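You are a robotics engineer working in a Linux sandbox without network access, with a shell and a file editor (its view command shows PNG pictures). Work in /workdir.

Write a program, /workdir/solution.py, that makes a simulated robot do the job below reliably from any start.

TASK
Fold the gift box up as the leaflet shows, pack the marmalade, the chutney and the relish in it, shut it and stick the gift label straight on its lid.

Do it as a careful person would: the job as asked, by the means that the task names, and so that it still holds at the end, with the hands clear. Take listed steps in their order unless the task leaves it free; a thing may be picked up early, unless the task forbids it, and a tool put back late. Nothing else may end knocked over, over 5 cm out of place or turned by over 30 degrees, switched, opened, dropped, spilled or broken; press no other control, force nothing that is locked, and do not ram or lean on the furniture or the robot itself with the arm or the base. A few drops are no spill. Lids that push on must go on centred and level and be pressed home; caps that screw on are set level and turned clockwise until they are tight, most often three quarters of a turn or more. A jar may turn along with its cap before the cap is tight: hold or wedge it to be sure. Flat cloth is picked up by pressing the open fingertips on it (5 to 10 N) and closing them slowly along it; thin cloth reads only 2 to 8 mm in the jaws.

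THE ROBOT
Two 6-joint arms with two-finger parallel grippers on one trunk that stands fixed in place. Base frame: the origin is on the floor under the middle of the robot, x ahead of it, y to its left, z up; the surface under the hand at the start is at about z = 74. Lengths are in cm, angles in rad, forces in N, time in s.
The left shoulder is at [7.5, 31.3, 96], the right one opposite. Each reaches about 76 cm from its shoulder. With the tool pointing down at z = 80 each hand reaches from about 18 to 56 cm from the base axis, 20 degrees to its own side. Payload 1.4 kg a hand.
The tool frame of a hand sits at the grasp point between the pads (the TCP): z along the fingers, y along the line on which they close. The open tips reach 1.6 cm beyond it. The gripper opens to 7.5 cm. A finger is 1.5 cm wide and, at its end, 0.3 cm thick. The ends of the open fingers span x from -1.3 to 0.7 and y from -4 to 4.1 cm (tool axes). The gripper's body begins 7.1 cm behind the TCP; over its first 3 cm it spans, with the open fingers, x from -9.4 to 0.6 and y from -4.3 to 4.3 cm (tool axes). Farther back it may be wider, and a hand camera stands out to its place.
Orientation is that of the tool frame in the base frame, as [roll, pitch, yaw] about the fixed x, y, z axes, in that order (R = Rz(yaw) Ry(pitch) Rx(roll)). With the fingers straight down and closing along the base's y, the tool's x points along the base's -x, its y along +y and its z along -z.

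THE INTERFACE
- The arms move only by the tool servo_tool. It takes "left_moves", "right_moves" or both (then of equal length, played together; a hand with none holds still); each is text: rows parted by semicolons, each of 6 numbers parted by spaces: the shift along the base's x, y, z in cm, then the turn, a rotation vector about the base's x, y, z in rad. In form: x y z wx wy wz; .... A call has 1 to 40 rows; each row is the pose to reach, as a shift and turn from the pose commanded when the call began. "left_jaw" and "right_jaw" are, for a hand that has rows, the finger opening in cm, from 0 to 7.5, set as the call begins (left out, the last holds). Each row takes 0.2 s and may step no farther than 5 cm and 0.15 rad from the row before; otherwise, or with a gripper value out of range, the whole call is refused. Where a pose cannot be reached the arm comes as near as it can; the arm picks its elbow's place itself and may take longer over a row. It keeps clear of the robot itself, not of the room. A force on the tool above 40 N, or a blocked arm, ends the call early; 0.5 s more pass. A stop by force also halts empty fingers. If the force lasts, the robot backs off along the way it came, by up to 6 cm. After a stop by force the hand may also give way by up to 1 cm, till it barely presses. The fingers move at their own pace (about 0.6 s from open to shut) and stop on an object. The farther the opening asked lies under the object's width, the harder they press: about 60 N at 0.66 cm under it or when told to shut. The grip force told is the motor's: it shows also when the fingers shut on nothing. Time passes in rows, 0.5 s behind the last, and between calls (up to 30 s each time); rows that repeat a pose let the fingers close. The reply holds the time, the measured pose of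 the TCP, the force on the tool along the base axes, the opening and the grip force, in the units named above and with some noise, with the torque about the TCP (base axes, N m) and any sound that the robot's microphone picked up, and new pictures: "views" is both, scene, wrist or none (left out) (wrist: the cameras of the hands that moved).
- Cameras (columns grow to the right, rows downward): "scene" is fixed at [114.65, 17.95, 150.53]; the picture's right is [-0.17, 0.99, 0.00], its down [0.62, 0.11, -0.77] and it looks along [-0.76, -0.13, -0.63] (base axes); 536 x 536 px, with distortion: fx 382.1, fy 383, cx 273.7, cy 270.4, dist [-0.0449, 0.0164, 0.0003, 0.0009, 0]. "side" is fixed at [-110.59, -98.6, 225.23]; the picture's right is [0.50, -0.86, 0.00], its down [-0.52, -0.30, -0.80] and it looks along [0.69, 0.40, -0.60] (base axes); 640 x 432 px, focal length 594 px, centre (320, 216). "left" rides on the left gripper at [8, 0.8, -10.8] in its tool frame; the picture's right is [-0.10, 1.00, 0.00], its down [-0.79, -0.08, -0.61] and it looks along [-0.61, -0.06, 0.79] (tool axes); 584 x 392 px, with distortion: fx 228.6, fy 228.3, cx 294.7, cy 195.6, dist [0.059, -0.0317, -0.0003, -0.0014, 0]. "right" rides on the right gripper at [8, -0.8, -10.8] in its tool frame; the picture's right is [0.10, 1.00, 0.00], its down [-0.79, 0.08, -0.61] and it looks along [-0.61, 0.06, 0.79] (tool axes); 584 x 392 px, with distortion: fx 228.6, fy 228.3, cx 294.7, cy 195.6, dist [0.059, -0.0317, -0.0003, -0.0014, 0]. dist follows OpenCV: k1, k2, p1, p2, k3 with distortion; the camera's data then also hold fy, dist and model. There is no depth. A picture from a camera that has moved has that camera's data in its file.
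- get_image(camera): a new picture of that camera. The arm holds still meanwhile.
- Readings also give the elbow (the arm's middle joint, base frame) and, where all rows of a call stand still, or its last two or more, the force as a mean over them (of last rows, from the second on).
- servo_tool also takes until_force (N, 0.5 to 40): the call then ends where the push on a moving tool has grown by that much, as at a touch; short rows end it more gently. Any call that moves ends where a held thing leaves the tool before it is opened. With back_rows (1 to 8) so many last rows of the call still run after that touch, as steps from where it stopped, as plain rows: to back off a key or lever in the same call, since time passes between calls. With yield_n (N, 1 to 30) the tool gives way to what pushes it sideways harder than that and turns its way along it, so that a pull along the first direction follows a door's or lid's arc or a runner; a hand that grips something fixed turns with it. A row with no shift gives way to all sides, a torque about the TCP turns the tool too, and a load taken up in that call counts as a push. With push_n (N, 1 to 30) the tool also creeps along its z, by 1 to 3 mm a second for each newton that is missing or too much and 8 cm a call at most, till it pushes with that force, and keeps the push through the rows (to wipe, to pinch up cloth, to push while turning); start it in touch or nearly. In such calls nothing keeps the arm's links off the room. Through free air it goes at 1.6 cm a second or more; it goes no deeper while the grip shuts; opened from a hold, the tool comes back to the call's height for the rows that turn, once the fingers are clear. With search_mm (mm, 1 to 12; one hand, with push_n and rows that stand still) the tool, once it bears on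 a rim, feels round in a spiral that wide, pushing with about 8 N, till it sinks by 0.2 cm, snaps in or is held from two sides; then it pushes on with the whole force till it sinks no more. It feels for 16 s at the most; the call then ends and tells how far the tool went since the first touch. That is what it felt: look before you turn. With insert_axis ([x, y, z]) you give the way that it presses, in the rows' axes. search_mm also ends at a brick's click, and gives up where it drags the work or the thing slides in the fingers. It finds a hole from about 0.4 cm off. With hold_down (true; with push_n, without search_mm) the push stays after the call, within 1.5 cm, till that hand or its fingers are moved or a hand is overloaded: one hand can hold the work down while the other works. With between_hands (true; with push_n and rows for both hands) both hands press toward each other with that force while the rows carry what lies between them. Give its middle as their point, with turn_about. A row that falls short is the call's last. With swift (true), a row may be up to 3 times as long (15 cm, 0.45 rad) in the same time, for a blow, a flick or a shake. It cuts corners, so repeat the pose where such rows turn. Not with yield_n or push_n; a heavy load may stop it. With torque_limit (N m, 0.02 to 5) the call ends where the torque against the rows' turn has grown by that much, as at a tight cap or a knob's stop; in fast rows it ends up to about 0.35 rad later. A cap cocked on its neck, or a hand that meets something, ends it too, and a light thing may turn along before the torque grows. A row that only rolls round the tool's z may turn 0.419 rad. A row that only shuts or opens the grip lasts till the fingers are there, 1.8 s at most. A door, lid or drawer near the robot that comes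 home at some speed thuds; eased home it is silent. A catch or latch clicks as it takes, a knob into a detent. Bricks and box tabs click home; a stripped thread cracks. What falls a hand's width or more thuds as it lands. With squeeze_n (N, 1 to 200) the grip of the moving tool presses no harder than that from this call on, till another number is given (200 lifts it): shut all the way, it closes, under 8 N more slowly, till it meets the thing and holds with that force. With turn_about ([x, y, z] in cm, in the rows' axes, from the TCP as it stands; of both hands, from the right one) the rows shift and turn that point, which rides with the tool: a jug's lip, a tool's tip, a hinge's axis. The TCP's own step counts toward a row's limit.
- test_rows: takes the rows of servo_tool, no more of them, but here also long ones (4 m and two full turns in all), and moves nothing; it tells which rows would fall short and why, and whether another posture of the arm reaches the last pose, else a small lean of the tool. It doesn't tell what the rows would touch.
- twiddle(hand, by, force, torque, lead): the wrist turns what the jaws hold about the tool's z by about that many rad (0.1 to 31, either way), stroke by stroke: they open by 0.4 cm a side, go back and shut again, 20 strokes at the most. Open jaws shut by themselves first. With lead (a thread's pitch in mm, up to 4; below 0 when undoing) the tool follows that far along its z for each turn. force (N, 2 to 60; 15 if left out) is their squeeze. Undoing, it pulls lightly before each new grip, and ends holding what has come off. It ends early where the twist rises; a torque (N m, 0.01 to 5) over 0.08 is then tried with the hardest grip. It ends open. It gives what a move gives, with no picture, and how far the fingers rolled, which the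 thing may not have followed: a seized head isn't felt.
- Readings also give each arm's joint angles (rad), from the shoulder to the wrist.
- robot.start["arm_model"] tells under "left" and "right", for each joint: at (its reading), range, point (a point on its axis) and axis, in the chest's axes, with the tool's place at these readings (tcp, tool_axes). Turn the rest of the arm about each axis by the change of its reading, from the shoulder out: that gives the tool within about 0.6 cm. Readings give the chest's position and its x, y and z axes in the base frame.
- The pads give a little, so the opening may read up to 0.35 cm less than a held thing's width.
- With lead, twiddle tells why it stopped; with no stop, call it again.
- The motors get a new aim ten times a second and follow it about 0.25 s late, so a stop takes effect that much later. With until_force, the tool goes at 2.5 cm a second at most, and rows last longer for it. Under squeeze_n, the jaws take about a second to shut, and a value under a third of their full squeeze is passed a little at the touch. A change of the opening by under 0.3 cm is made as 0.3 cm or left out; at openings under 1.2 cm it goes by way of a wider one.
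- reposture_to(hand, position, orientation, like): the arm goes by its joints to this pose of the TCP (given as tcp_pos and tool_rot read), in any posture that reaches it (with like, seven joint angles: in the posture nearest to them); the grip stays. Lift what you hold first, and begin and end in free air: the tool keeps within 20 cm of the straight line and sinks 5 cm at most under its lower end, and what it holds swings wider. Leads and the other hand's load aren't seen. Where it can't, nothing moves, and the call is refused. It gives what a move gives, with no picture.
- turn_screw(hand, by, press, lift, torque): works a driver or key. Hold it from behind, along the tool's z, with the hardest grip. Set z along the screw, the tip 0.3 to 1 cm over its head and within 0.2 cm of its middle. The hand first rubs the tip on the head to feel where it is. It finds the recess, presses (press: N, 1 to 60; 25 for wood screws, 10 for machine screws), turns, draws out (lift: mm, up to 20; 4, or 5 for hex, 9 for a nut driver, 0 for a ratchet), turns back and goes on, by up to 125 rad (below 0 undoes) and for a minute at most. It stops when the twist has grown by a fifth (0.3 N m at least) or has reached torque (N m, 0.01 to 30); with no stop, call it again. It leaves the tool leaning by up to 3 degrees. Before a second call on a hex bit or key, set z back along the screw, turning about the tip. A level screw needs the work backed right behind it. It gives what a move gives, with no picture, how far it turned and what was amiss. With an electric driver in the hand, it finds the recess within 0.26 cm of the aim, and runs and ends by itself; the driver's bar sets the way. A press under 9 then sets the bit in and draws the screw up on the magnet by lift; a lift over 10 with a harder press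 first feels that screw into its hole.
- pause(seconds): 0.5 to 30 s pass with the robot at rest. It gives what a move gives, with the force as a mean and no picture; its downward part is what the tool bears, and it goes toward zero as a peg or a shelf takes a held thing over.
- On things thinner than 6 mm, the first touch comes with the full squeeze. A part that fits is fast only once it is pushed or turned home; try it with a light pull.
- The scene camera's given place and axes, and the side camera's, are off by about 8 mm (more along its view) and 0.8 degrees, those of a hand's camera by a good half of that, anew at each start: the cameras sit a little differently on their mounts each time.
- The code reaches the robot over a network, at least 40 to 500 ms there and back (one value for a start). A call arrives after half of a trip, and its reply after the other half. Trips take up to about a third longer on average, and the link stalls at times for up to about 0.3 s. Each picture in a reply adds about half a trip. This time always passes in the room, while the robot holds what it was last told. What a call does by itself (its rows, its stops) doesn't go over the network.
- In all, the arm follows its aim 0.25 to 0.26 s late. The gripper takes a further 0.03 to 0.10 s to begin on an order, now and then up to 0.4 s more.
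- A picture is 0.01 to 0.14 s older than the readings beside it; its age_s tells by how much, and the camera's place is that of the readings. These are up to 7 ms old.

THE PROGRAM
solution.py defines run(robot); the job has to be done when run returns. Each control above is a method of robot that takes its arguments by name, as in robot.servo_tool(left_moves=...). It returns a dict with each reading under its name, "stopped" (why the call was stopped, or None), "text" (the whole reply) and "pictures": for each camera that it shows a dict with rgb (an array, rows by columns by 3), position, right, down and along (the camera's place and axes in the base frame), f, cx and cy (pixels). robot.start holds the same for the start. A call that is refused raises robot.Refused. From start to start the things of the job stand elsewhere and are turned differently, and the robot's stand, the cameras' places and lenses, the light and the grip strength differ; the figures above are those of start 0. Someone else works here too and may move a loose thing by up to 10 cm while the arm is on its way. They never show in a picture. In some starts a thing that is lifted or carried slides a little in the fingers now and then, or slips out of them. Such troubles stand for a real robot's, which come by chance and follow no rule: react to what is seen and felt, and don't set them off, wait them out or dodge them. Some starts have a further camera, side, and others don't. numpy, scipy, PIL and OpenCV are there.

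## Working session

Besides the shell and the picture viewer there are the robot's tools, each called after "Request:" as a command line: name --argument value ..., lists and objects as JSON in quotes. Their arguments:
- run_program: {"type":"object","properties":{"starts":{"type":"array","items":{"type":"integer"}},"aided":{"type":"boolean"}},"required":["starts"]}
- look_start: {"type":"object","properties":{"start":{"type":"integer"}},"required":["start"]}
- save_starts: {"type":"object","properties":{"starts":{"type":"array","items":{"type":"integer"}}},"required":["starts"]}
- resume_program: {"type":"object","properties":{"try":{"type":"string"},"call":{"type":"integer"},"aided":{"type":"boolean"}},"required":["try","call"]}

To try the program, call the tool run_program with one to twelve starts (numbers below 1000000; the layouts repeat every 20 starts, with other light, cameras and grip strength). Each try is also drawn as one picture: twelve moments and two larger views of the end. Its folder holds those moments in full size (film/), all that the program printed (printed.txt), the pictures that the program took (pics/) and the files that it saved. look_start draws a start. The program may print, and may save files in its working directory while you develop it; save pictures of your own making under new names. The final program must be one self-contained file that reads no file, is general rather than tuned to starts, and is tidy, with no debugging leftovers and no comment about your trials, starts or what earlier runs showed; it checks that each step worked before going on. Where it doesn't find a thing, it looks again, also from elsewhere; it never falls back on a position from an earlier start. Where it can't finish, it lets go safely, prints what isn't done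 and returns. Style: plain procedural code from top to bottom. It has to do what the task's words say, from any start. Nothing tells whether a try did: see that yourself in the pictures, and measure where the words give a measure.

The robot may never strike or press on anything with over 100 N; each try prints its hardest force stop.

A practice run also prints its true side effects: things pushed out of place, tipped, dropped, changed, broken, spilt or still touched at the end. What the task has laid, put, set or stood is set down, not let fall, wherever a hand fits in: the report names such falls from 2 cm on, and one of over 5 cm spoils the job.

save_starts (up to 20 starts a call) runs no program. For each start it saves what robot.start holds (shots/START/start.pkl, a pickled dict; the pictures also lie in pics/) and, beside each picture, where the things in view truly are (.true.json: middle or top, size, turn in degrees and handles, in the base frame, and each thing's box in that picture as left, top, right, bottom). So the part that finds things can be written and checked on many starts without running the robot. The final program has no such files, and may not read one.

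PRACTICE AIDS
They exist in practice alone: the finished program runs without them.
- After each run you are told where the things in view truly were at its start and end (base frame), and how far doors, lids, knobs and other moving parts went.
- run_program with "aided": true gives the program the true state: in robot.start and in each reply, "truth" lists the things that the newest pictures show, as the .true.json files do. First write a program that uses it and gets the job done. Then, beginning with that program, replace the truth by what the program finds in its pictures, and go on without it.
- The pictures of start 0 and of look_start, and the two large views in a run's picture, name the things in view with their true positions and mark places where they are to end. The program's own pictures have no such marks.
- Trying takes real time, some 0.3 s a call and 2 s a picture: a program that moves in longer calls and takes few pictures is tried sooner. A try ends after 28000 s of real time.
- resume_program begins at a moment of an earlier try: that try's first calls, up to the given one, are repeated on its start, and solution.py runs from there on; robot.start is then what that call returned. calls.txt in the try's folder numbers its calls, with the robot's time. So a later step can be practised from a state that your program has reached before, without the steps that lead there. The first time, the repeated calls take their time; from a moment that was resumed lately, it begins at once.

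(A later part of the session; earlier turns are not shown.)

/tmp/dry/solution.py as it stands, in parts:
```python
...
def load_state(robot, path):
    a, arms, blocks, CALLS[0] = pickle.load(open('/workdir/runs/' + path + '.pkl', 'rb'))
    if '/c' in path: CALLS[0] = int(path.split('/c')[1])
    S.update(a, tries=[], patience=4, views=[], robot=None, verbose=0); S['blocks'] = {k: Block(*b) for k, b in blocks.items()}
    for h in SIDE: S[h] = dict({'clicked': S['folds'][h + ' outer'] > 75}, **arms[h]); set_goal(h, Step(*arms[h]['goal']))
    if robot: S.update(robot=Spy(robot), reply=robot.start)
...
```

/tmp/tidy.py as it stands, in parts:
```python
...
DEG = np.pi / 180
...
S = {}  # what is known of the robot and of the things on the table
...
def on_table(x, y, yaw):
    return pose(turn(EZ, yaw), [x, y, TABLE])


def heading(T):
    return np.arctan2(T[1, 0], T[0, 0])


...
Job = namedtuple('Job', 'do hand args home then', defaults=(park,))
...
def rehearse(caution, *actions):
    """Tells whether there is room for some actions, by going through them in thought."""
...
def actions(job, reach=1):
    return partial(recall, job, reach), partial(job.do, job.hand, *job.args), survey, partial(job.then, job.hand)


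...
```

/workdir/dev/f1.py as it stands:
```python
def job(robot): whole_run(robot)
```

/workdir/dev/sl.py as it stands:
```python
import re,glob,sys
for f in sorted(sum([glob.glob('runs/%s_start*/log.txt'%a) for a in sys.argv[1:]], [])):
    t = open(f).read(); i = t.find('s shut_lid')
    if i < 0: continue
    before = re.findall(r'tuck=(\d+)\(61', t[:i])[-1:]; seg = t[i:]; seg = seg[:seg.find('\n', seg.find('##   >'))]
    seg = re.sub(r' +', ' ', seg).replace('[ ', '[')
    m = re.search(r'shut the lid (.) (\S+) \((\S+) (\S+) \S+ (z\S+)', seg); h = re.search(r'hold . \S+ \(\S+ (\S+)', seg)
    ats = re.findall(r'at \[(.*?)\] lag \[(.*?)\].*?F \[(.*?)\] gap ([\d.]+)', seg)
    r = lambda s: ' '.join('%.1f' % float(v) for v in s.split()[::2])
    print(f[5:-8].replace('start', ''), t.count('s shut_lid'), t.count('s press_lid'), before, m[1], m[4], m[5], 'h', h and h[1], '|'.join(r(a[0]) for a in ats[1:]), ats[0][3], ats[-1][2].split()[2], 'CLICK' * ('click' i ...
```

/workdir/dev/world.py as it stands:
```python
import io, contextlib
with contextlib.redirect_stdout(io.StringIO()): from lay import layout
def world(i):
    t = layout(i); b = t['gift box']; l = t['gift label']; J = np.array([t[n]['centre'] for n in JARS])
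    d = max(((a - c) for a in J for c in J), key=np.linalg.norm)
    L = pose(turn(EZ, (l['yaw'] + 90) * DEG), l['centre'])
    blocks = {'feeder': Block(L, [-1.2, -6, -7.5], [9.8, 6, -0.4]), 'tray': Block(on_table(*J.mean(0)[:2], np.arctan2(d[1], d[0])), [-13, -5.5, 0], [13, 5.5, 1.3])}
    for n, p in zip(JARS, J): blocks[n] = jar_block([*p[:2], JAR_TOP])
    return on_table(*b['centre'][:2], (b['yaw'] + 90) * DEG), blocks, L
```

```bash
cd /workdir; cp /tmp/tidy.py solution.py; cat > dev/t900.py <<'E'
import sys; sys.path.insert(0, '/workdir')
__name__ = 'x'
exec(open('dev/dry.py').read())
np.set_printoptions(precision=1, suppress=True, linewidth=200)
load_state(None, '121_start129/c373')
print({k: round(float(v)) for k, v in S['folds'].items()}, S['patience'], S['box'][:3,3], heading(S['box'])/DEG)
_r = s.rate
def r(hand, plans, alone):
    sp = _r(hand, plans, alone)
    k = (sp > -0.4).cumprod(0).sum(0).argmax()
    print(hand, alone, sp.max(1), 'best', k, sp[:, k])
    return sp
s.rate = r
for box in (S['box'], on_table(39, -6, 4*DEG)):
    print(rehearse(0, partial(note_box, box), survey, partial(close_side, 'right')), S['why'])
E
OMP_NUM_THREADS=1 timeout 60 python3 - < dev/t900.py 2>&1 | tail -20 | cut -c1-420; cat dev/o.py; sed -n '/^def card_slack/,/^def tightness/p' src/*.py; sed -n '/^def roll(/,/^def shut(/p' src/*.py
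```

```text
Traceback (most recent call last):
  File "<stdin>", line 5, in <module>
NameError: name 'load_state' is not defined
"""offline helpers for the new code base: exec(open('dev/o.py').read())"""
import sys, json, glob, pickle
sys.path.insert(0, '/workdir/dev')
from mont import mont
from PIL import Image
import solution as s
from solution import *
def start(i): return pickle.load(open(f'/workdir/shots/{i}/start.pkl', 'rb'))
def read_pose(r, h): return pose(Rotation.from_euler('xyz', r[h + '_tool_rot']).as_matrix(), r[h + '_tcp_pos'])
def file_view(f):
    p = json.load(open(f[:-3] + 'json')); p['rgb'] = np.array(Image.open(f).convert('RGB')); name = f[:-4].split('_')[-1]
    if name in SIDE:
        st = start(0); C = camera_pose(p); C[:3, :3] = rotvec(logrot(C[:3, :3]))
        S['reply'][name + '_joint angles'] = np.insert(ik(name, C @ inv(inv(read_pose(st, name)) @ camera_pose(st['pictures'][name])))[0], 2, 0)
    else: S.setdefault('cameras', {}).setdefault(name, camera_pose(p))
    return view_of(name, p)
def wire(im, v, pts, k=1, col=(0, 255, 0)):
    pts = np.r_[pts, pts[:1]]
    for a, b in zip(pts, pts[1:]):
        uv = project(v, np.linspace(a, b, 12)); uv = uv[uv[:, 0] > -900] * k - .5
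        if len(uv) > 1: cv2.polylines(im, [np.round(uv * 16).astype(np.int32)], False, col, 1, cv2.LINE_AA, 4)
def overlay(v, k=1, changes=None):
    im = cv2.resize(v.rgb, None, fx=k, fy=k, interpolation=cv2.INTER_CUBIC)
    for n, T in panel_frames(changes).items(): wire(im, v, apply(T, np.c_[PANELS[n].corners, [CARD] * len(PANELS[n].corners)]), k)
    return im
def records(run):
    f = open(f'/workdir/runs/{run}/views.pkl', 'rb'); out = []
    while True:
        try: r = pickle.load(f)
        except EOFError: return out
        v = r['view']; r['view'] = View(cv2.imdecode(v[0], 1), *v[1:5], cv2.imdecode(v[5], 0).astype(np.float32)); out.append(r)
class Still:
    Refused = KeyError
    def __init__(self, st): self.start = st
    def reposture_to(self, **kw): return self.start
def start_views(i):
    st = start(i); begin(Still(st)); return [view_of(*it) for it in st['pictures'].items()]
def calibrated(i):
    """run 098's views with the poses of the present calibration"""
    start_views(i); R = records(f'098_start{i}'); S['box'] = R[0]['box']; ss = {h: [] for h in SIDE}; last = {h: motor_angles(h) for h in SIDE}; out = []
    for r in R:
        h = r['view'].name
        if h in SIDE:
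            q = r['q'][h]; S[h]['swung'] = np.sign(q[0] - last[h][0]); last[h] = q; r['t'] = q + unread(h, q); g = not r['tag'] and sight_blank(r['view'])
            if g: ss[h].append((r['t'], *g))
    solve_arms(ss)
    for r in R:
        v = r['view']; h = v.name
        out.append((r['tag'], tuple(v._replace(pose=fk(h, r['t'] + S[h]['offset']) @ S[h]['mount'] if h in SIDE else S['box'] @ sight_blank(v)[0]))))
    return out
def surveys(run):
    """groups of records taken together"""
    out = []
    for r in records(run):
        if r['tag'] in ('<listcomp>', 'survey'):
            if out and out[-1][-1]['call'] == r['call'] - 1: out[-1].append(r)
            else: out.append([r])
    return out
def around(v, box, im=None, k=1, size=(440, 330), half=27):
    im = v.rgb if im is None else im; c = project(v, apply(box, [5, 0, 3])) * k; d = np.linalg.norm(v.pose[:3, 3] - box[:3, 3]); sc = size[0] / (2 * half * v.lens[0, 0] / d * k)
    if v.name in SIDE: return cv2.resize(im, size, interpolation=cv2.INTER_AREA)
    return cv2.warpAffine(im, np.array([[sc, 0, size[0] / 2 - sc * c[0]], [0, sc, size[1] / 2 - sc * c[1]]]), size, flags=cv2.INTER_CUBIC)
def card_slack(middles, frames, touch):
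    gaps = [panel_distance(name, frame, middles) + (name in touch) * ON_FINGER * 9 for name, frame in frames.items()]
    return (np.min(gaps, 0) - RADII - MARGINS).min(-1)


def slack(hand, step, alone=False):
    """Room to spare, in cm, for a step or a stack of like steps; below 0 the arm is too near to something or to a limit."""
    middles, aimed, margin = bodies(hand, step)
    gaps = np.min([middles[..., 2] - TABLE + 0.6 * ON_FINGER] + [block_distance(block, middles) - S['caution'] for block in S['blocks'].values()], 0)
    own = np.linalg.norm(aimed[..., ON_CAMERA, None, :] - aimed[..., -len(FOREARM):, :], axis=-1) - RADII[ON_CAMERA] - FOREARM[:, 3]
    borne = 1 - outside(S['table'], step.pose[..., :3, 3]) + 999 * (np.asarray(step.force)[..., 2] > -5)
    return np.min([(gaps - RADII - MARGINS).min(-1), borne, card_slack(middles, panel_frames(step.folds), step.touch), 20 * margin - 1 - S['caution'], own.min(-1) - 0.5]
                  + [(block_distance(block, points) - RADII).min(-1) - 0.8 - S['caution'] for block in TRUNK for points in (middles, aimed)]
                  + ([] if alone else [arms_slack((middles, aimed), S[other(hand)]['body'])]), 0)


def slack_of_reachable(hand, step, wanted=True, alone=False):
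    spare = np.full(len(step.pose), -9.0)
    able = wanted & (ik(hand, step.pose)[1] > 0.04)
    if able.any():
        parts = [np.asarray(part)[able] if np.ndim(part) > plain else part for part, plain in zip(step, (2, 0, 1, 1))]
        spare[able] = slack(hand, Step(*parts, *step[4:]), alone)
    return spare


def tightness(spare):
def roll(side):
    """How far a side's inner wall is turned against its outer wall."""
    return S['folds'][side + ' top'] + S['folds'][side + ' inner']


def locked(side):
    return S[side]['clicked'] and S['folds'][side + ' outer'] > 75


def shut():
```

```bash
cd /workdir; ./mk dev/f1.py; OMP_NUM_THREADS=1 timeout 60 python3 - < dev/t900.py 2>&1 | tail -20 | cut -c1-420; sed -n '/^def fit_sprung/,/^def track/p' src/*.py
```

```text
{'base': 0, 'front': 82, 'back': 83, 'lid': -24, 'tuck': 0, 'left front ear': 92, 'left back ear': 97, 'left wing': 0, 'left outer': 0, 'left top': 0, 'left inner': 12, 'right front ear': 81, 'right back ear': 81, 'right wing': 0, 'right outer': 90, 'right top': 88, 'right inner': 93} 4 [35.1 13.5 74. ] 24.55441343429427
left True [2.3 2.3 2.2 2.2 2.1 1.9 1.7 1.5 1.2 1.1] best 4 [-0.2 -0.2 -0.3 -0.2 -0.2 -0.2 -0.1 -0.1  0.  -0.2]
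right True [5.2 3.2 2.9 2.9 5.5] best 1 [4.8 2.2 2.1 2.1 5.1]
right False [1.8 3.7 3.4 3.7 3.  2.5 2.2 2.5 3.6 3.6 2.7 1.5 3.5 3.7 5.2] best 20 [ 1.8  2.9  1.6  1.7  0.9  0.8  0.7  0.8  1.5  1.5  1.  -0.2  1.4  1.7  2.9]
True the left hand has no room to raise its side
left True [-9. -9. -9. -9. -9. -9. -9. -9. -9. -9.] best 0 [-9. -9. -9. -9. -9. -9. -9. -9. -9. -9.]
False the left hand has no room to hold the walls up
def fit_sprung(views, sides):
    """Seeks the card as it stands when the tabs of some sides have not held."""
    folds = S['folds']
    S['folds'] = {**folds, **{side + part: angle for side in sides for part, angle in [(' outer', 48), (' top', 41), (' inner', 63)]}}
    if not any(map(locked, SIDE)):
        S['folds'].update(front=73, back=66)
    found = fit_card(views, [card_state()]); log('sprung', sides, found[1], [round(found[0][STATE.index(side + ' outer')]) for side in sides])
    S['folds'] = folds
    return found


def track(views, least):
```

```bash
cd /workdir; cat > dev/t901.py <<'E'
import sys; sys.path.insert(0, '/workdir')
__name__ = 'x'
exec(open('dev/dry.py').read())
np.set_printoptions(precision=1, suppress=True, linewidth=200)
_r = s.rate
def r(hand, plans, alone):
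    sp = _r(hand, plans, alone)
    k = (sp > -0.4).cumprod(0).sum(0).argmax()
    print(hand, alone, sp.max(1), 'best', k, sp[:, k])
    return sp
s.rate = r
for c in sorted(glob.glob('runs/121_start129/c3[6-9]*.pkl')):
    load_state(None, c[5:-4])
    print(c, {k: round(float(v)) for k, v in S['folds'].items() if 'right' in k}, S['patience'], S['right']['clicked'])
    S['why'] = ''
    print(rehearse(0, *actions(Job(close_side, 'right', (), (39, -6, 4)))), S['why'])
    print(rehearse(0, survey, *actions(Job(close_side, 'right', (), (39, -6, 4)))), S['why'])
    break
E
OMP_NUM_THREADS=1 timeout 40 python3 - < dev/t901.py 2>&1 | tail -20 | cut -c1-320; ls runs/121_start129/c*.pkl | tail -5; sed -n '/^def survey/,/^def box_unmoved/p' src/*.py; sed -n '/^def hold_walls_up/,/^def stand_by/p' src/*.py; grep -n "def main" -A12 dev/h.py src/z_dbg.py
```

```text
runs/121_start129/c373.pkl {'right front ear': 81, 'right back ear': 81, 'right wing': 0, 'right outer': 90, 'right top': 88, 'right inner': 93} 4 False
left True [2.3 2.3 2.2 2.2 2.1 1.9 1.7 1.5 1.2 1.1] best 4 [-0.2 -0.2 -0.3 -0.2 -0.2 -0.2 -0.1 -0.1  0.  -0.2]
right True [5.2 3.2 2.9 2.9 5.5] best 1 [4.8 2.2 2.1 2.1 5.1]
right False [1.8 3.7 3.4 3.7 3.  2.5 2.2 2.5 3.6 3.6 2.7 1.5 3.5 3.7 5.2] best 20 [ 1.8  2.9  1.6  1.7  0.9  0.8  0.7  0.8  1.5  1.5  1.  -0.2  1.4  1.7  2.9]
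True 
left True [2.3 2.3 2.2 2.2 2.1 1.9 1.7 1.5 1.2 1.1] best 4 [-0.2 -0.2 -0.3 -0.2 -0.2 -0.2 -0.1 -0.1  0.  -0.2]
right True [5.2 3.2 2.9 2.9 5.5] best 1 [4.8 2.2 2.1 2.1 5.1]
right False [1.8 3.7 3.4 3.7 3.  2.5 2.2 2.5 3.6 3.6 2.7 1.5 3.5 3.7 5.2] best 20 [ 1.8  2.9  1.6  1.7  0.9  0.8  0.7  0.8  1.5  1.5  1.  -0.2  1.4  1.7  2.9]
True 
runs/121_start129/c387.pkl
runs/121_start129/c394.pkl
runs/121_start129/c49.pkl
runs/121_start129/c67.pkl
runs/121_start129/c86.pkl
def survey(hands=tuple(SIDE)):
    """Looks how the box stands and how far each crease is folded, from other places too if need be. A hand that holds the box leaves it last."""
    if not S['robot']:
        return travel({hand: [parked(hand)] for hand in hands})
    rims = place_marks(state_frames(card_state()[None]), EDGE_MARKS[EDGE_MARKS[:, 7] == 0][::4], ZERO)[0][0]
    for *offset, least in [(-6, 19, 30, 0.37), (4, 14, 34, 0.34), (-10, 26, 36, 0.3), (0, 24, 28, 0.26)]:
        last = [hand for hand in hands if S[hand]['holding']] or list(filter(busy, hands))
        try:
            for some in filter(None, [[hand for hand in hands if hand not in last], last]):
                turn_cameras(some, rims, offset)
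        except Trouble as trouble:
            note('TROUBLE in survey %s' % trouble)
            for hand in last:
                let_go(hand)
            continue
        for hand in hands:
            anchor(hand)
        if track([look(name) for name in [*hands, *S['cameras']]], least):
            return
    raise Trouble('the box is not to be made out')


def box_unmoved(hands):
def survey(hands=tuple(SIDE)):
    _survey(hands)
    if S['robot'] and len(hands) == 2: save_state('c%d' % (CALLS[0] - 2 - len(S['cameras'])))
LIMIT = 2080; SHOW = 0


def inbox(p): return apply(inv(S['box']), p)
def descr(step):
    T = inv(S['box']) @ step.pose
    return '(%.1f %.1f %.1f z%+.0f%+.0f%+.0f x%+.0f%+.0f%+.0f)' % (*apply(T, TIP), *T[:3, 2] * 9, *T[:3, 0] * 9)
def say(tag, hand, spare, *steps): log(' ', tag, hand[0], '%.2f' % spare, *[descr(s) for s in steps])
def why(hand, step, alone=True):
    q, m = ik(hand, step.pose); a = body(hand, q, step.jaw); q2 = q + give(hand, q, step.force, step.point); b = body(hand, q2, step.jaw)
    o = {'limit%s' % q.round(1): (20 * (min(m, (q2 - Q_LOW).min(), (Q_HIGH - q2).min()) - .05) - S['caution'], 0), 'arms': (min(arms_gap(a, S[other(hand)]['body'][0]) - 1.5, arms_gap(b, S[other(hand)]['body'][1]) - 2.5), 0)}
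    def put(k, g): o[k] = (g.min(), g.argmin())
    put('table', a[:, 2] - TABLE + .6 * ON_FINGER - RADII - MARGINS)
    for k, bl in S['blocks'].items(): put(k, block_distance(bl, a) - RADII - MARGINS - S['caution'])
    for k, f in panel_frames(step.folds).items(): put(k, panel_distance(k, f, a) + 9 * (k in step.touch) * ON_FINGER - RADII - MARGINS)
    put('trunk', np.min([block_distance(bl, p) for bl in TRUNK for p in (a, b)], 0) - RADII - .8 - S['caution'])
    if alone: del o['arms']
    k = min(o, key=lambda k: o[k][0]); return '%s#%d %.2f' % (k, o[k][1], o[k][0])
def chosen(hand, plans, spares, costs, purpose):
    if not (S['robot'] and not OFF or S.get('verbose')): return
    steps, spare = plans[costs.argmin()], spares[:, costs.argmin()]
    say(purpose, hand, spare.min(), steps[1], steps[len(steps) // 2], steps[-3])
    if spare.min() < -0.4 and S.get('verbose'):
        full = np.array([[slack(hand, s, True) for s in p] for p in plans])
        for k in np.argsort(-full.min(1))[:2]: print('    step', full[k].argmin(), descr(plans[k][full[k].argmin()]), why(hand, plans[k][full[k].argmin()]))
    elif spare.min() < 0.1: log('  tight: step', spare.argmin(), 'of', len(steps), why(hand, steps[spare.argmin()]))
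def probe(hand, tag=''):
    if not S['robot']: return
    r = S['reply']; g = S[hand]['goal']
    log('   ', tag, 'at', inbox(apply(where(hand), g.point)), 'lag', S['box'][:3, :3].T @ lag(hand), 'rot', (S['box'][:3, :3].T @ logrot(g.pose[:3, :3] @ where(hand)[:3, :3].T) / DEG).round(0), 'F', (S['box'][:3, :3].T @ r[hand + '_wrist_force']).round(0), 'gap', opening(hand), r[hand + '_finger_force'])
def show(hand):
    if not S['robot']: return
    probe(hand)
    if SHOW: S['tag'] = 'show'; look('scene'); S['tag'] = None
    if TRUTH: log('     ', state_text(true_box(), true_folds(CALLS[0] - 1), S['box'], S['folds']), 'tilt', TRUTH['gift box']['tilt'])
def label_now(tag):
    if not S['robot']: return
    if TRUTH: t = TRUTH['gift label']; log(tag, CALLS[0] - t['call'], apply(inv(true_box()), t['centre']), t['yaw'] - TRUTH['gift box']['yaw'], t['tilt'], t['foot_top_z'])
_look = look
def look(name):
    v = _look(name); enc = lambda a: cv2.imencode('.png', a.astype(np.uint8), [cv2.IMWRITE_PNG_COMPRESSION, 1])[1]
    import sys
    pickle.dump(dict(view=(enc(v.rgb), v.pose, v.lens, v.dist, v.name, enc(v.clear)), call=CALLS[0], tag=S.get('tag') or sys._getframe(1).f_code.co_name, box=S['box'], folds=dict(S['folds']), q={h: true_angles(h) for h in SIDE}, gaps={h: opening(h) for h in SIDE},
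                     blocks={k: tuple(b) for k, b in S['blocks'].items()}, note=NOTES[-1:], truth={n: t for n, t in TRUTH.items() if t['call'] == CALLS[0]}), open('views.pkl', 'ab'))
    return v
def wrapped(job):
    t0 = time.time()
    try: job()
    except (Trouble, KeyboardInterrupt) as e: print('GAVE UP', e, [n for n in NOTES if n[0] != ' '][-2:])
    except Exception as e:
        import traceback; traceback.print_exc(file=open('log.txt', 'a')); print('CRASH', repr(e)[:100], traceback.extract_tb(e.__traceback__)[-1][1:3])
    print('real %.0f cpu %.0f jobs %d' % (time.time() - t0, time.process_time(), len([n for n in NOTES if n[0] != ' '])))
    log({k: (len(v), round(sum(v))) for k, v in REAL.items()})
whole_run = run
def main():
    for step in (fold_box, pack_jars, shut_box, label_box): step()
def scratch(robot, job):
    for t in robot.start.get('truth', []): TRUTH[t['name']] = dict(t, call=0)
    wrapped(lambda: job(Spy(robot)))
def resume(robot, job):
    load_state(robot, FROM); wrapped(job)
def hold_walls_up(hand):
    """Sets the front and back walls upright and keeps them so with one hand."""
    helper, drawing = other(hand), ear_hold(hand)
    rest = S['folds']['front']
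    plans = [[wall_grip('front', stance, *part) for part in [(rest, 4.5, 5), (rest, 4.5), (91, 0), (91, 3), (91, 3, 5)]] for stance in stances((3 * SIDE[hand], 4.5 * SIDE[hand]))]
    room = np.array([min(arms_slack(bodies(helper, steps[k]), bodies(hand, drawing[-1])) for k in (2, 4)) for steps in plans])
    steps = best_plans(helper, plans, 3 * tightness(room / 3), 'take the front wall')[0][0]
    approach({helper: steps})
    move({helper: steps[1:2]})
    set_jaw(helper, 0, 1, squeeze_n=30)
    move({helper: steps[2:3]})
    S['folds']['front'] = 90
    travel({hand: drawing})
    move({hand: drawing[1:3]}, pace=0.4); probe(hand, 'landed')
    move({hand: drawing[3:]}, pace=0.4); probe(hand, 'drawn')
    S['folds'].update({'back': 90, hand + ' back ear': 90})
    set_jaw(helper, 3, 1, squeeze_n=200)
    move({helper: steps[4:]}, rest=0)


def stand_by(hand, steps):
src/z_dbg.py:120:def main():
src/z_dbg.py-121-    for step in (fold_box, pack_jars, shut_box, label_box): step()
src/z_dbg.py-122-def scratch(robot, job):
src/z_dbg.py-123-    for t in robot.start.get('truth', []): TRUTH[t['name']] = dict(t, call=0)
src/z_dbg.py-124-    wrapped(lambda: job(Spy(robot)))
src/z_dbg.py-125-def resume(robot, job):
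src/z_dbg.py-126-    load_state(robot, FROM); wrapped(job)
```

```bash
cd /workdir; export OMP_NUM_THREADS=1; (timeout 60 python3 dev/dry2.py 121_start129/c373 > /tmp/a 2>&1 &) ; timeout 60 python3 dev/dry2.py 121_start123/c786 121_start126/c644 121_start123/c809 121_start126/c719 2>&1 | cut -c1-250; cat /tmp/a | cut -c1-250; diff -r src_121 src | grep '^[<>]' | grep -v "^<" | wc -l; sed -n '/^def shut_lid/,/^def press_lid/p' src/i_shut.py; sed -n '/^def hold_for/,/^def slide_box/p' src/*.py; sed -n '/^def lag/,/^def follow/p' src/*.py; diff src_121/z_dbg.py src/z_dbg.py; cat dev/h.py | head -0
```

```text
121_start123/c786 OK 2s shut_lid l;move_label r
121_start126/c644 OK 2s shut_lid l;move_label r
121_start123/c809 OK 2s shut_lid l;move_label r
121_start126/c719 OK 5s crease_flaps l;shut_lid l;move_label r
121_start129/c373 OK 10s close_side r;move [40. -6. 0.] c0.8 n0;raise_side l;close_side l;move_jar l marmalade;move_jar l chutney;move_jar l relish;crease_flaps l
26
def shut_lid(hand):
    """One fingertip bends the flap in while the other bears on the lid; so they lead the flap in behind the front wall, and the second one presses the lid home. The other hand stands behind the box."""
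    lid, tuck, radius, inward = S['folds']['lid'], S['folds']['tuck'], 3.6, S['box'][:3, 0]

    def plan(place, lean, flip, reach, early):
        span = -reach * EX - folded(115) @ [radius, 0, -CARD / 2] - CARD / 2 * EZ
        jaw, slant = np.linalg.norm(span), 140 + np.arctan2(span[2], span[0]) / DEG

        def on_flap(angle, bend, tilt, extra=0, gap=0):
            frame, point = crease('tuck', {'lid': angle}), pad_end(lean, flip, -jaw / 2)
            push = resistance('tuck', bend) / radius * folded(bend) @ EZ
            push[2] = resistance('lid', angle) / 11
            tip = apply(frame, folded(bend) @ [radius, place, -CARD / 2 - gap])
            return Step(placed(across(frame, tilt - 90 - angle, lean, flip), tip, point), jaw, frame[:3, :3] @ push + extra * inward, point, {'lid': angle, 'tuck': bend}, () if gap else ON_LID)

        def on_lid(angle, wide, tilt, down, gap=0):
            frame, point = crease('tuck', {'lid': angle}), pad_end(lean, flip, wide / 2)
            tip = apply(frame, [-reach, place, -CARD / 2 - gap])
            return Step(placed(across(frame, tilt - 90 - angle, lean, flip), tip, point), wide, -down * EZ, point, {'lid': angle, 'tuck': 100}, ON_LID + ('front',))
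        return ([on_flap(lid, tuck, slant - early, gap=2.5)] + [on_flap(*part) for part in np.linspace([lid, tuck, slant - early], [max(lid + 6, 42), max(tuck, 85), slant], 5)]
                + [on_flap(angle, bend, slant + (angle - 50) / 2, extra) for angle, bend, extra in np.maximum(LEAD_IN, [min(lid - 3, 50), 0, 0])]
                + [on_lid(73, jaw + 1.3, 10, 2), on_lid(76, 7.2, 12, 3), on_lid(91, 7.2, 8, 4), on_lid(91, 7.2, 8, 8), on_lid(91, 7.2, 8, 0, 3)])
    choices = [(*stance, reach, early) for stance in stances((-2, 0, 2), 39) for reach in (3, 4.4) for early in (0, 20)]
    steps = best_plans(hand, [plan(*choice) for choice in choices], [0.01 * abs(choice[1] + 26 * SIDE[hand]) - 0.2 * choice[3] for choice in choices], 'shut the lid')[0][0]
    alone = 5 if lid < 38 else 0
    if alone:
        approach({hand: steps})
        move({hand: steps[1:6]}, pace=0.7, rest=0); show(hand)
        S['folds'].update(steps[5].folds)
    hold_for(hand, [(steps[alone:], 0)], BEHIND, 0, 4.3, 2.5 * inward); show(other(hand))
    check(lag(other(hand))[2] > -1.7, 'the other hand is caught on the lid')
    move({hand: steps[alone + 1:8]}, pace=0.5); show(hand); probe(other(hand))
    check(lag(hand) @ inward > -1.3, 'the finger has slipped off the flap')
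    lacking = np.clip(2.5 * (lag(hand) @ inward - 0.3), 0, 4) * inward
    move({hand: [pushing(step, share * lacking) for step, share in zip(steps[8:12], (1, 1, 0.5, 0))]}, pace=0.5, rest=0); show(hand)
    down = ZERO
    for _ in range(2):
        if lag(hand)[2] < -0.65:
            down = down + max(3 * (lag(hand)[2] + 0.25), -3.5) * EZ
            move({hand: [pushing(steps[11], down)]}, rest=0); show(hand)
    play(hand, [pushing(step, 0.8 * down) for step in steps[12:14]] + steps[14:-1], pace=0.5); show(hand)
    move({hand: steps[-1:]}, rest=0)
    S['folds'].update(lid=91, tuck=90)


def press_lid(hand):
def hold_for(hand, rated, spots, force=18, level=CARD, aside=ZERO):
    """Picks the plan for a hand and the place of the other hand that go together best, holds the box down there, coming from above and aside, and takes the hand to its start."""
    holder, scenes = other(hand), [step.folds for step in rated[0][0] if step.folds]
    if min(box_room(S['box'][None], changes) for changes in scenes) < min(0.3, box_room(S['box'][None]) - 0.1):
        raise Trouble('the card has no room to be folded')
    holds, spare = presses(holder, [(x, y * SIDE[holder]) for x, y in spots], scenes[::-1], force, level)
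    balls = bodies(holder, holds)
    stays = (np.abs(holds.pose - S[holder]['goal'].pose) < [0.05, 0.05, 0.05, 0.5]).all((1, 2)) & S[holder]['holding']
    room = np.array([np.min([arms_slack(balls, bodies(hand, step)) for step in steps[::-2]], 0) for steps, _ in rated])
    spin = np.array([np.max([abs(np.cross(apply(step.pose, step.point) - apply(holds.pose, TIP), step.force)[:, 2]) for step in steps], 0) for steps, _ in rated])
    costs = 0.03 * spin + 0.04 * np.linalg.norm(apply(holds.pose, TIP) - S['box'][:3, 3], axis=1) + tightness(spare) + 3 * tightness(room / 5) + 0.7 * holds.pose[:, 2, 2] - stays + 99 * (room < 0) + [[cost] for _, cost in rated]
    plan, hold = np.unravel_index(costs.argmin(), costs.shape)
    say('hold', holder, min(spare[hold], room[plan, hold]), Step(holds.pose[hold]), rated[plan][0][1])
    if room[plan, hold] < 0:
        raise Trouble('the hands have no room side by side')
    T, steps = holds.pose[hold], rated[plan][0]
    starts = np.array([shift(2 * EZ + part * aside) @ T for part in (1, 0.6, 0.3, 0)])
    start = Step(starts[np.argmax(np.minimum(slack(holder, Step(starts), True), min(spare[hold], 0) - 0.1))])
    goals = {one: way for one, way, idle in [(holder, [start], stays[hold]), (hand, steps, S[hand]['laden'] or S[hand]['goal'] is steps[0])] if not idle}
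    if goals:
        approach(goals)
    if holder in goals:
        move({holder: [Step(T), Step(T, force=holds.force)]}, pace=0.7, rest=0)
        S[holder]['holding'] = True
    return steps


def slide_box(target, force=7):
def lag(hand):
    goal = S[hand]['goal']
    return apply(goal.pose, goal.point) - apply(where(hand), goal.point)


def pushing(step, extra):
    return step._replace(force=step.force + extra)


def follow(hand, steps, act=play, **options):
61c61
<     if S['reply']['time_s'] > LIMIT or max(sum(n.startswith(w) for n in NOTES) for w in ('shut_lid', 'press_lid', 'move_label', 'crease')) > 3: raise KeyboardInterrupt
---
>     if S['reply']['time_s'] > LIMIT or max(sum(n.startswith(w) for n in NOTES) for w in ('shut_lid', 'press_lid', 'move_label', 'crease')) > 7: raise KeyboardInterrupt
66c66
< LIMIT = 2000; SHOW = 0
---
> LIMIT = 2080; SHOW = 0
```

```bash
cd /workdir; export OMP_NUM_THREADS=1; rm -rf src_123; cp -r src src_123; cp /tmp/tidy.py dev/tidy_123.py; cat dev/replay.py; (setsid nohup nice python3 dev/replay.py dev/tidy_121.py 121_start125 > /tmp/replay.txt 2>&1 &); python3 dev/sl.py 121 | cut -c1-200 | head -40; sleep 15; cat /tmp/replay.txt; tail -2 solution.py
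```

```text
import sys, pickle, cv2, numpy as np, importlib.util
spec = importlib.util.spec_from_file_location('tidy', sys.argv[1]); m = importlib.util.module_from_spec(spec); spec.loader.exec_module(m)
f = open('/workdir/runs/%s/replies.pkl' % sys.argv[2], 'rb'); N = [0, 0.0]
def nxt():
    k, kw, r = pickle.load(f)
    for p in (r or {}).get('pictures', {}).values(): p['rgb'] = cv2.imdecode(p['rgb'], 1)
    return k, kw, r
def nums(v): return np.array(v.replace(';', ' ').split() if isinstance(v, str) else v, float).ravel()
class R:
    class Refused(Exception): pass
    start = nxt()[2]
    def __getattr__(self, k):
        def g(**kw):
            k0, kw0, r = nxt(); N[0] += 1
            assert k == k0 and set(kw) == set(kw0), (N, k, k0, list(kw), list(kw0))
            for a in kw:
                if kw[a] != kw0[a]: N[1] = max(N[1], np.abs(nums(kw[a]) - nums(kw0[a])).max())
            if r is None: raise R.Refused()
            return r
        return g
m.run(R()); print('calls', N[0], 'largest difference', N[1], 'left over', len(f.read()))
121_121 1 0 ['45'] l 1.5 z+1-4-8 h -3.9 6.8 3.9|-2.9 11.7|6.1 4.2|-3.9 7.5|-0.9 6.0 4.46 6.  lid=83
121_122 1 0 ['48'] l 1.5 z+3-4-7 h 0.2 7.0 4.5|-3.3 11.7|6.2 4.4|-4.4 7.0|-2.2 6.4 3.81 8. 
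121_123 4 0 [] l 1.5 z+1-6-7 h -5.9 6.4 7.3|-1.2 11.2|5.0 7.5|-2.5 7.9|-1.4 6.7 4.52 16.  lid=52 tuck=52
121_125 1 0 ['47'] l 1.5 z+1-4-8 h -3.9 6.7 4.4|-2.8 12.0|6.1 4.5|-4.0 7.7|-1.0 6.3 4.54 7.  lid=85
121_126 2 0 ['49'] l -0.5 z+1-6-7 h -1.9 6.7 4.0|-2.7 12.2|5.9 4.0|-3.9 8.1|-0.7 6.8 4.54 11.  lid=49 tuck=52
121_128 2 0 ['44'] l -0.5 z+1-6-7 h -5.9 6.5 4.4|-2.5 12.4|6.1 4.3|-3.9 8.2|-0.7 6.7 4.65 7.  lid=48 tuck=66
121_130 1 0 ['42'] l -0.5 z+1-6-7 h -5.9 6.6 4.4|-3.2 11.8|6.2 4.3|-4.2 7.3|-0.7 6.2 4.56 9. 
121_132 1 0 ['51'] l 1.5 z+1-4-8 h -3.9 6.7 3.9|-3.0 11.9|6.1 4.5|-4.0 7.7|-0.7 6.3 4.54 8.  lid=85
121_134 1 0 [] l 1.5 z+1-4-8 h -3.8 6.7 4.4|-2.8 12.0|6.3 4.2|-4.3 7.4|-1.0 6.2 4.55 7.  lid=85 tuck=94
121_136 1 0 ['44'] l 1.5 z+1-4-8 h -3.9 6.5 4.1|-2.7 11.9|6.2 4.2|-3.7 7.6|-0.7 6.3 4.47 7. 
121_138 1 0 ['43'] l 1.5 z+3-6-6 h -1.8 6.8 4.5|-3.0 11.9|6.3 4.6|-4.3 7.0|-2.0 6.3 3.76 10.  lid=84
bash: line 1091: setsid: command not found
def job(robot): whole_run(robot)
def run(robot): scratch(robot, job)
```

```bash
cd /workdir; export OMP_NUM_THREADS=1; (nohup nice python3 dev/replay.py dev/tidy_121.py 121_start125 > /tmp/replay.txt 2>&1 &); for r in runs/121_start*; do echo -n "$(basename $r) "; awk '/shut_lid/{f=1} f&&/ lag /{n++; if(n<=7){match($0,/lag \[[^]]*\]/); printf "%s ", substr($0,RSTART+4,RLENGTH-4)}} END{print ""}' $r/log.txt | tr -s ' '; done; sleep 8; cat /tmp/replay.txt
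```

```text
121_start121 [ 0.08 -0.52 0.2 ] [-0.1 0.19 0.48] [ 0.13 -0.65 0.57] [0.6 0.13 0.19] [-1.08 -0.54 -0.89] [-0.01 -0.47 0.66] [-0.76 -0. -0.27] 
121_start122 [ 0.37 -0.52 0.57] [-0.38 0.12 -0.13] [ 0.53 -0.45 0.64] [ 0.47 0.2 -0.02] [-0.58 -0.4 -0.37] [-0.19 -0.4 0.25] [-0.2 -0.24 0.1 ] 
121_start123 [ 0.16 0.02 -0.07] [ 0.26 0.24 -2.97] [-1.6 -0.77 1.12] [ 1.62 -0.48 -3.07] [-2.55 0.12 -1.31] [ 0.48 -0.98 -0.08] [ 0.86 0.03 -2.94] 
121_start125 [ 0.16 -0.05 0.19] [-0. -0.03 0.02] [ 0.01 -0.17 0.33] [ 0.53 -0.1 -0.05] [-0.99 -0.29 -1.08] [ 0.03 -0.19 0.36] [-0.17 0.26 -0.06] 
121_start126 [-0.02 -0.19 -0.13] [-0.12 0.11 0.34] [-0.07 0.23 0.14] [ 0.67 -0.09 0.34] [-1.13 0.12 -1.46] [-0.27 -0.1 -0.13] [ 0.04 -0.36 0.43] 
121_start128 [-0.04 -0.08 -0.06] [ 0.14 0. -0. ] [-0.26 -0.06 -0.14] [ 0.5 -0.05 0.06] [-1.14 0.11 -1.58] [-0.27 -0.16 -0.01] [ 0.1 0.04 -0.13] 
121_start129 
121_start130 [ 0.33 -0.35 0.4 ] [0.08 0.02 0.02] [ 0.42 -0.11 0.47] [ 0.44 -0.24 0.1 ] [-0.78 -0.28 -0.67] [-0.28 -0.55 0.43] [ 0.1 -0.02 0.32] 
121_start132 [ 0.32 -0.37 0.42] [-0.06 0.02 0.53] [ 0.25 -0.36 0.42] [ 0.54 -0.08 -0.11] [-0.97 -0.29 -1.06] [-0.3 -0.31 0.3 ] [0.02 0.07 0.39] 
121_start134 [0.15 0.01 0.1 ] [0.02 0.22 0.02] [ 0.02 -0.01 0.3 ] [0.35 0.17 0.23] [-0.75 -0. -0.81] [ 0.09 -0.07 0.44] [-0.06 0.32 -0.12] 
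121_start136 [-0.14 -0.12 0.27] [0.12 0.1 0.29] [-0.09 -0.02 0.35] [0.53 0.07 0.21] [-1.32 -0.23 -1.01] [-0.29 -0.25 0.37] [ 0. -0.06 -0.05] 
121_start138 [ 0.19 -0.01 0.57] [-0.11 -0.02 -0.04] [ 0.24 -0.08 0.42] [ 0.34 -0.05 -0.17] [-0.66 -0.09 -0.37] [-0.35 -0.32 0.28] [-0.3 -0.51 0.58] 
```

Request:
run_program --starts '[143,146,149,159,140,144,147,151,153,155,157,148]'

```text
start 143: the program ran to its end; ended at 1589 s after 878 calls; force stops 0; side effects: none; picture: runs/123_start143/film.png
truly, at the start (base frame, cm): gift box middle [27.3, -7.9, 74.1], turned -98.0 degrees; marmalade middle [38.8, 25.6, 76.7], turned 95.0 degrees; gift box inside top [27.7, -8.0, 74.3], turned -98.0 degrees; chutney middle [30.8, 23.6, 76.7], turned 104.0 degrees; relish middle [22.8, 21.6, 76.7], turned 113.0 degrees; gift label middle [49.4, -38.7, 81.5], turned -60.0 degrees; gift box back wall middle [36.1, -9.1, 74.1], turned to -0.0 degrees (shut 90.0, open 0.0); gift box right back ear middle [34.4, -21.0, 74.1], turned to 0.0 degrees (shut 90.0, open 0.0); gift box right outer wall middle [25.6, -20.9, 74.1], turned to -0.0 degrees (shut 90.0, open 0.0); gift box lid middle [44.8, -10.2, 74.1], turned to -0.0 degrees (shut 90.0, open 0.0); gift box left inner wall middle [29.9, 12.1, 74.1], turned to 0.0 degrees (shut 90.0, open 0.0); gift box front wall middle [18.5, -6.8, 74.1], turned to 0.0 degrees (shut 90.0, open 0.0); gift box left back ear middle [37.6, 2.8, 74.1], turned to 0.0 degrees (shut 90.0, open 0.0); gift box left wall top middle [29.5, 8.6, 74.1], turned to 0.0 degrees (shut 90.0, open 0.0); jar tray middle [30.8, 23.6, 74.6], turned 104.0 degrees; gift box right lid wing middle [43.3, -21.3, 74.1], turned to 0.0 degrees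 (shut 90.0, open 0.0)
truly, at the end (base frame, cm): gift box middle [41.8, 1.2, 74.1], turned -78.0 degrees; gift label middle [42.0, -1.0, 80.6], turned -79.0 degrees; jar tray middle [30.8, 23.7, 74.6], turned 104.0 degrees; label feeder middle [52.9, -36.6, 77.7], turned -60.0 degrees; gift box left wall top middle [39.8, 10.5, 80.7], turned to 89.8 degrees (shut 90.0, open 0.0); gift box left outer wall middle [39.8, 10.8, 77.4], turned to 89.6 degrees (shut 90.0, open 0.0); gift box left inner wall middle [39.9, 10.1, 77.5], turned to 89.6 degrees (shut 90.0, open 0.0); gift box left lid wing middle [40.2, 9.2, 78.1], turned to 103.1 degrees (shut 90.0, open 0.0); gift box right wall top middle [43.9, -8.1, 80.6], turned to 90.7 degrees (shut 90.0, open 0.0); gift box right outer wall middle [43.9, -8.4, 77.4], turned to 89.6 degrees (shut 90.0, open 0.0); gift box right inner wall middle [43.8, -7.7, 77.4], turned to 88.7 degrees (shut 90.0, open 0.0); gift box right lid wing middle [43.7, -6.7, 78.1], turned to 103.0 degrees (shut 90.0, open 0.0); gift box lid middle [41.9, 1.2, 80.4], turned to 91.3 degrees (shut 90.0, open 0.0); gift box front wall middle [36.3, 0.0, 77.4], turned to 89.2 degrees (shut 90.0, open 0.0); gift box tuck flap middle [36.6, 0.1, 77.3], turned to 88.3 degrees (shut 90.0, open 0.0); gift box back wall middle [47.3, 2.4, 77.4], turned to 91.1 degrees (shut 90.0, open 0.0)
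truly, parts that move: gift box back wall turns from 90 (shut) to 0 (open) degrees: -0 at the start, -0.2 to 91.2 on the way, 91.1 at the end; gift box right back ear turns from 90 (shut) to 0 (open) degrees: 0 at the start, -5.8 to 157.8 on the way, 89.5 at the end; gift box right outer wall turns from 90 (shut) to 0 (open) degrees: -0 at the start, -0.1 to 90.4 on the way, 89.6 at the end; gift box lid turns from 90 (shut) to 0 (open) degrees: -0 at the start, -33.8 to 91.5 on the way, 91.3 at the end; gift box left inner wall turns from 90 (shut) to 0 (open) degrees: 0 at the start, 0 to 103.6 on the way, 89.6 at the end; gift box front wall turns from 90 (shut) to 0 (open) degrees: 0 at the start, 0 to 138.1 on the way, 89.2 at the end; gift box left back ear turns from 90 (shut) to 0 (open) degrees: 0 at the start, -1.3 to 152.5 on the way, 89.5 at the end; gift box left wall top turns from 90 (shut) to 0 (open) degrees: 0 at the start, -0.6 to 94.2 on the way, 89.8 at the end
real 3668 cpu 186 jobs 42

start 146: the program ran to its end; ended at 1416 s after 612 calls; force stops 1, the hardest at 40 N; side effects: none; picture: runs/123_start146/film.png
truly, at the start (base frame, cm): gift box middle [41.3, -3.1, 74.1], turned -89.0 degrees; marmalade middle [39.5, 31.5, 76.7], turned -92.0 degrees; gift box inside top [41.7, -3.1, 74.3], turned -89.0 degrees; chutney middle [47.7, 32.5, 76.7], turned -83.0 degrees; relish middle [55.8, 33.4, 76.7], turned -74.0 degrees; gift label middle [53.3, -37.6, 81.5], turned -80.0 degrees; label feeder middle [57.2, -36.9, 77.7], turned -80.0 degrees; gift box right inner wall middle [41.8, -23.3, 74.1], turned to 0.0 degrees (shut 90.0, open 0.0); gift box right wall top middle [41.7, -19.8, 74.1], turned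 to 0.0 degrees (shut 90.0, open 0.0); gift box right outer wall middle [41.6, -16.2, 74.1], turned to -0.0 degrees (shut 90.0, open 0.0); gift box right front ear middle [32.8, -15.3, 74.1], turned to -0.0 degrees (shut 90.0, open 0.0); jar tray middle [47.7, 32.5, 74.6], turned -83.0 degrees; gift box right back ear middle [50.3, -14.9, 74.1], turned to 0.0 degrees (shut 90.0, open 0.0)
truly, at the end (base frame, cm): gift box middle [36.4, -1.8, 74.1], turned -79.0 degrees; gift label middle [37.3, -3.9, 80.6], turned -79.0 degrees; jar tray middle [47.7, 32.5, 74.6], turned -83.0 degrees; gift box right wall top middle [38.3, -11.1, 80.6], turned to 92.5 degrees (shut 90.0, open 0.0); label feeder middle [57.2, -36.9, 77.7], turned -80.0 degrees; gift box right outer wall middle [38.4, -11.4, 77.4], turned to 89.6 degrees (shut 90.0, open 0.0); gift box left wall top middle [34.5, 7.6, 80.6], turned to 90.7 degrees (shut 90.0, open 0.0); gift box right inner wall middle [38.2, -10.7, 77.4], turned to 86.9 degrees (shut 90.0, open 0.0); gift box right lid wing middle [38.1, -9.7, 78.1], turned to 103.2 degrees (shut 90.0, open 0.0); gift box left outer wall middle [34.4, 7.9, 77.4], turned to 89.6 degrees (shut 90.0, open 0.0); gift box left inner wall middle [34.6, 7.2, 77.4], turned to 88.7 degrees (shut 90.0, open 0.0); gift box left lid wing middle [34.9, 6.3, 78.1], turned to 103.2 degrees (shut 90.0, open 0.0); gift box front wall middle [30.8, -2.9, 77.4], turned to 89.3 degrees (shut 90.0, open 0.0); gift box lid middle [36.4, -1.8, 80.4], turned to 91.3 degrees (shut 90.0, open 0.0); gift box tuck flap middle [31.1, -2.8, 77.3], turned to 88.3 degrees (shut 90.0, open 0.0); gift box back wall middle [41.9, -0.7, 77.4], turned to 91.1 degrees (shut 90.0, open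 0.0)
truly, parts that move: gift box right inner wall turns from 90 (shut) to 0 (open) degrees: 0 at the start, 0 to 102.3 on the way, 86.9 at the end; gift box right wall top turns from 90 (shut) to 0 (open) degrees: 0 at the start, -0.4 to 97.3 on the way, 92.5 at the end; gift box right outer wall turns from 90 (shut) to 0 (open) degrees: -0 at the start, -0 to 90.5 on the way, 89.6 at the end; gift box right front ear turns from 90 (shut) to 0 (open) degrees: -0 at the start, -6.1 to 167.1 on the way, 89.5 at the end; gift box right back ear turns from 90 (shut) to 0 (open) degrees: 0 at the start, -1.3 to 156.9 on the way, 89.5 at the end; gift box left inner wall turns from 90 (shut) to 0 (open) degrees: 0 at the start, 0 to 109.4 on the way, 88.7 at the end; gift box left wall top turns from 90 (shut) to 0 (open) degrees: 0 at the start, -1.9 to 98.8 on the way, 90.7 at the end; gift box left front ear turns from 90 (shut) to 0 (open) degrees: -0 at the start, -6.1 to 154.8 on the way, 89.5 at the end
real 3142 cpu 124 jobs 27

start 149: the program ran to its end; ended at 1548 s after 764 calls; force stops 0; side effects: none; picture: runs/123_start149/film.png
truly, at the start (base frame, cm): gift box middle [35.3, 2.1, 74.1], turned -79.0 degrees; marmalade middle [43.5, 27.5, 76.7], turned 24.0 degrees; gift box inside top [35.7, 2.2, 74.3], turned -79.0 degrees; chutney middle [39.0, 34.4, 76.7], turned 33.0 degrees; relish middle [34.5, 41.2, 76.7], turned 42.0 degrees; gift label middle [41.8, -32.0, 81.5], turned -110.0 degrees; label feeder middle [45.6, -33.4, 77.7], turned -110.0 degrees; gift box left inner wall middle [31.3, 21.9, 74.1], turned to 0.0 degrees (shut 90.0, open 0.0); gift box left wall top middle [32.0, 18.4, 74.1], turned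 to 0.0 degrees (shut 90.0, open 0.0); gift box left outer wall middle [32.7, 14.9, 74.1], turned to -0.0 degrees (shut 90.0, open 0.0); jar tray middle [39.0, 34.4, 74.6], turned 33.0 degrees; gift box left back ear middle [41.5, 15.6, 74.1], turned to 0.0 degrees (shut 90.0, open 0.0); gift box left front ear middle [24.3, 12.1, 74.1], turned to -0.0 degrees (shut 90.0, open 0.0); gift box right inner wall middle [39.3, -17.7, 74.1], turned to 0.0 degrees (shut 90.0, open 0.0); gift box right wall top middle [38.6, -14.3, 74.1], turned to 0.0 degrees (shut 90.0, open 0.0); gift box left lid wing middle [50.4, 16.5, 74.1], turned to 0.0 degrees (shut 90.0, open 0.0)
truly, at the end (base frame, cm): gift label middle [39.7, 2.4, 80.6], turned -91.0 degrees; jar tray middle [39.0, 34.3, 74.6], turned 33.0 degrees; label feeder middle [45.6, -33.4, 77.7], turned -110.0 degrees; gift box left wall top middle [39.2, 14.8, 80.7], turned to 88.6 degrees (shut 90.0, open 0.0); gift box left outer wall middle [39.2, 15.2, 77.4], turned to 89.6 degrees (shut 90.0, open 0.0); gift box left inner wall middle [39.2, 14.5, 77.5], turned to 90.8 degrees (shut 90.0, open 0.0); gift box left lid wing middle [39.3, 13.5, 78.1], turned to 103.2 degrees (shut 90.0, open 0.0); gift box lid middle [39.2, 5.3, 80.4], turned to 91.3 degrees (shut 90.0, open 0.0); gift box front wall middle [33.5, 5.3, 77.4], turned to 89.3 degrees (shut 90.0, open 0.0); gift box tuck flap middle [33.8, 5.3, 77.3], turned to 88.3 degrees (shut 90.0, open 0.0); gift box right wall top middle [39.2, -4.2, 80.6], turned to 92.0 degrees (shut 90.0, open 0.0); gift box right outer wall middle [39.2, -4.5, 77.4], turned to 89.6 degrees (shut 90.0, open 0.0); gift box right inner wall middle [39.2, -3.8, 77.4], turned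 to 87.4 degrees (shut 90.0, open 0.0); gift box back wall middle [44.8, 5.3, 77.4], turned to 91.1 degrees (shut 90.0, open 0.0); gift box right lid wing middle [39.3, -2.8, 78.1], turned to 103.2 degrees (shut 90.0, open 0.0)
truly, parts that move: gift box left inner wall turns from 90 (shut) to 0 (open) degrees: 0 at the start, 0 to 120.8 on the way, 90.8 at the end; gift box left wall top turns from 90 (shut) to 0 (open) degrees: 0 at the start, -0.6 to 94.3 on the way, 88.6 at the end; gift box left outer wall turns from 90 (shut) to 0 (open) degrees: -0 at the start, -0.1 to 90.5 on the way, 89.6 at the end; gift box left back ear turns from 90 (shut) to 0 (open) degrees: 0 at the start, -1.3 to 163.4 on the way, 89.5 at the end; gift box left front ear turns from 90 (shut) to 0 (open) degrees: -0 at the start, -5.1 to 169.6 on the way, 89.5 at the end; gift box right inner wall turns from 90 (shut) to 0 (open) degrees: 0 at the start, 0 to 106.5 on the way, 87.4 at the end; gift box right wall top turns from 90 (shut) to 0 (open) degrees: 0 at the start, -0.4 to 97.1 on the way, 92 at the end; gift box left lid wing turns from 90 (shut) to 0 (open) degrees: 0 at the start, 0 to 172 on the way, 103.2 at the end
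real 3692 cpu 205 jobs 37

start 159: the program ran to its end; ended at 1603 s after 770 calls; force stops 0; side effects: none; picture: runs/123_start159/film.png
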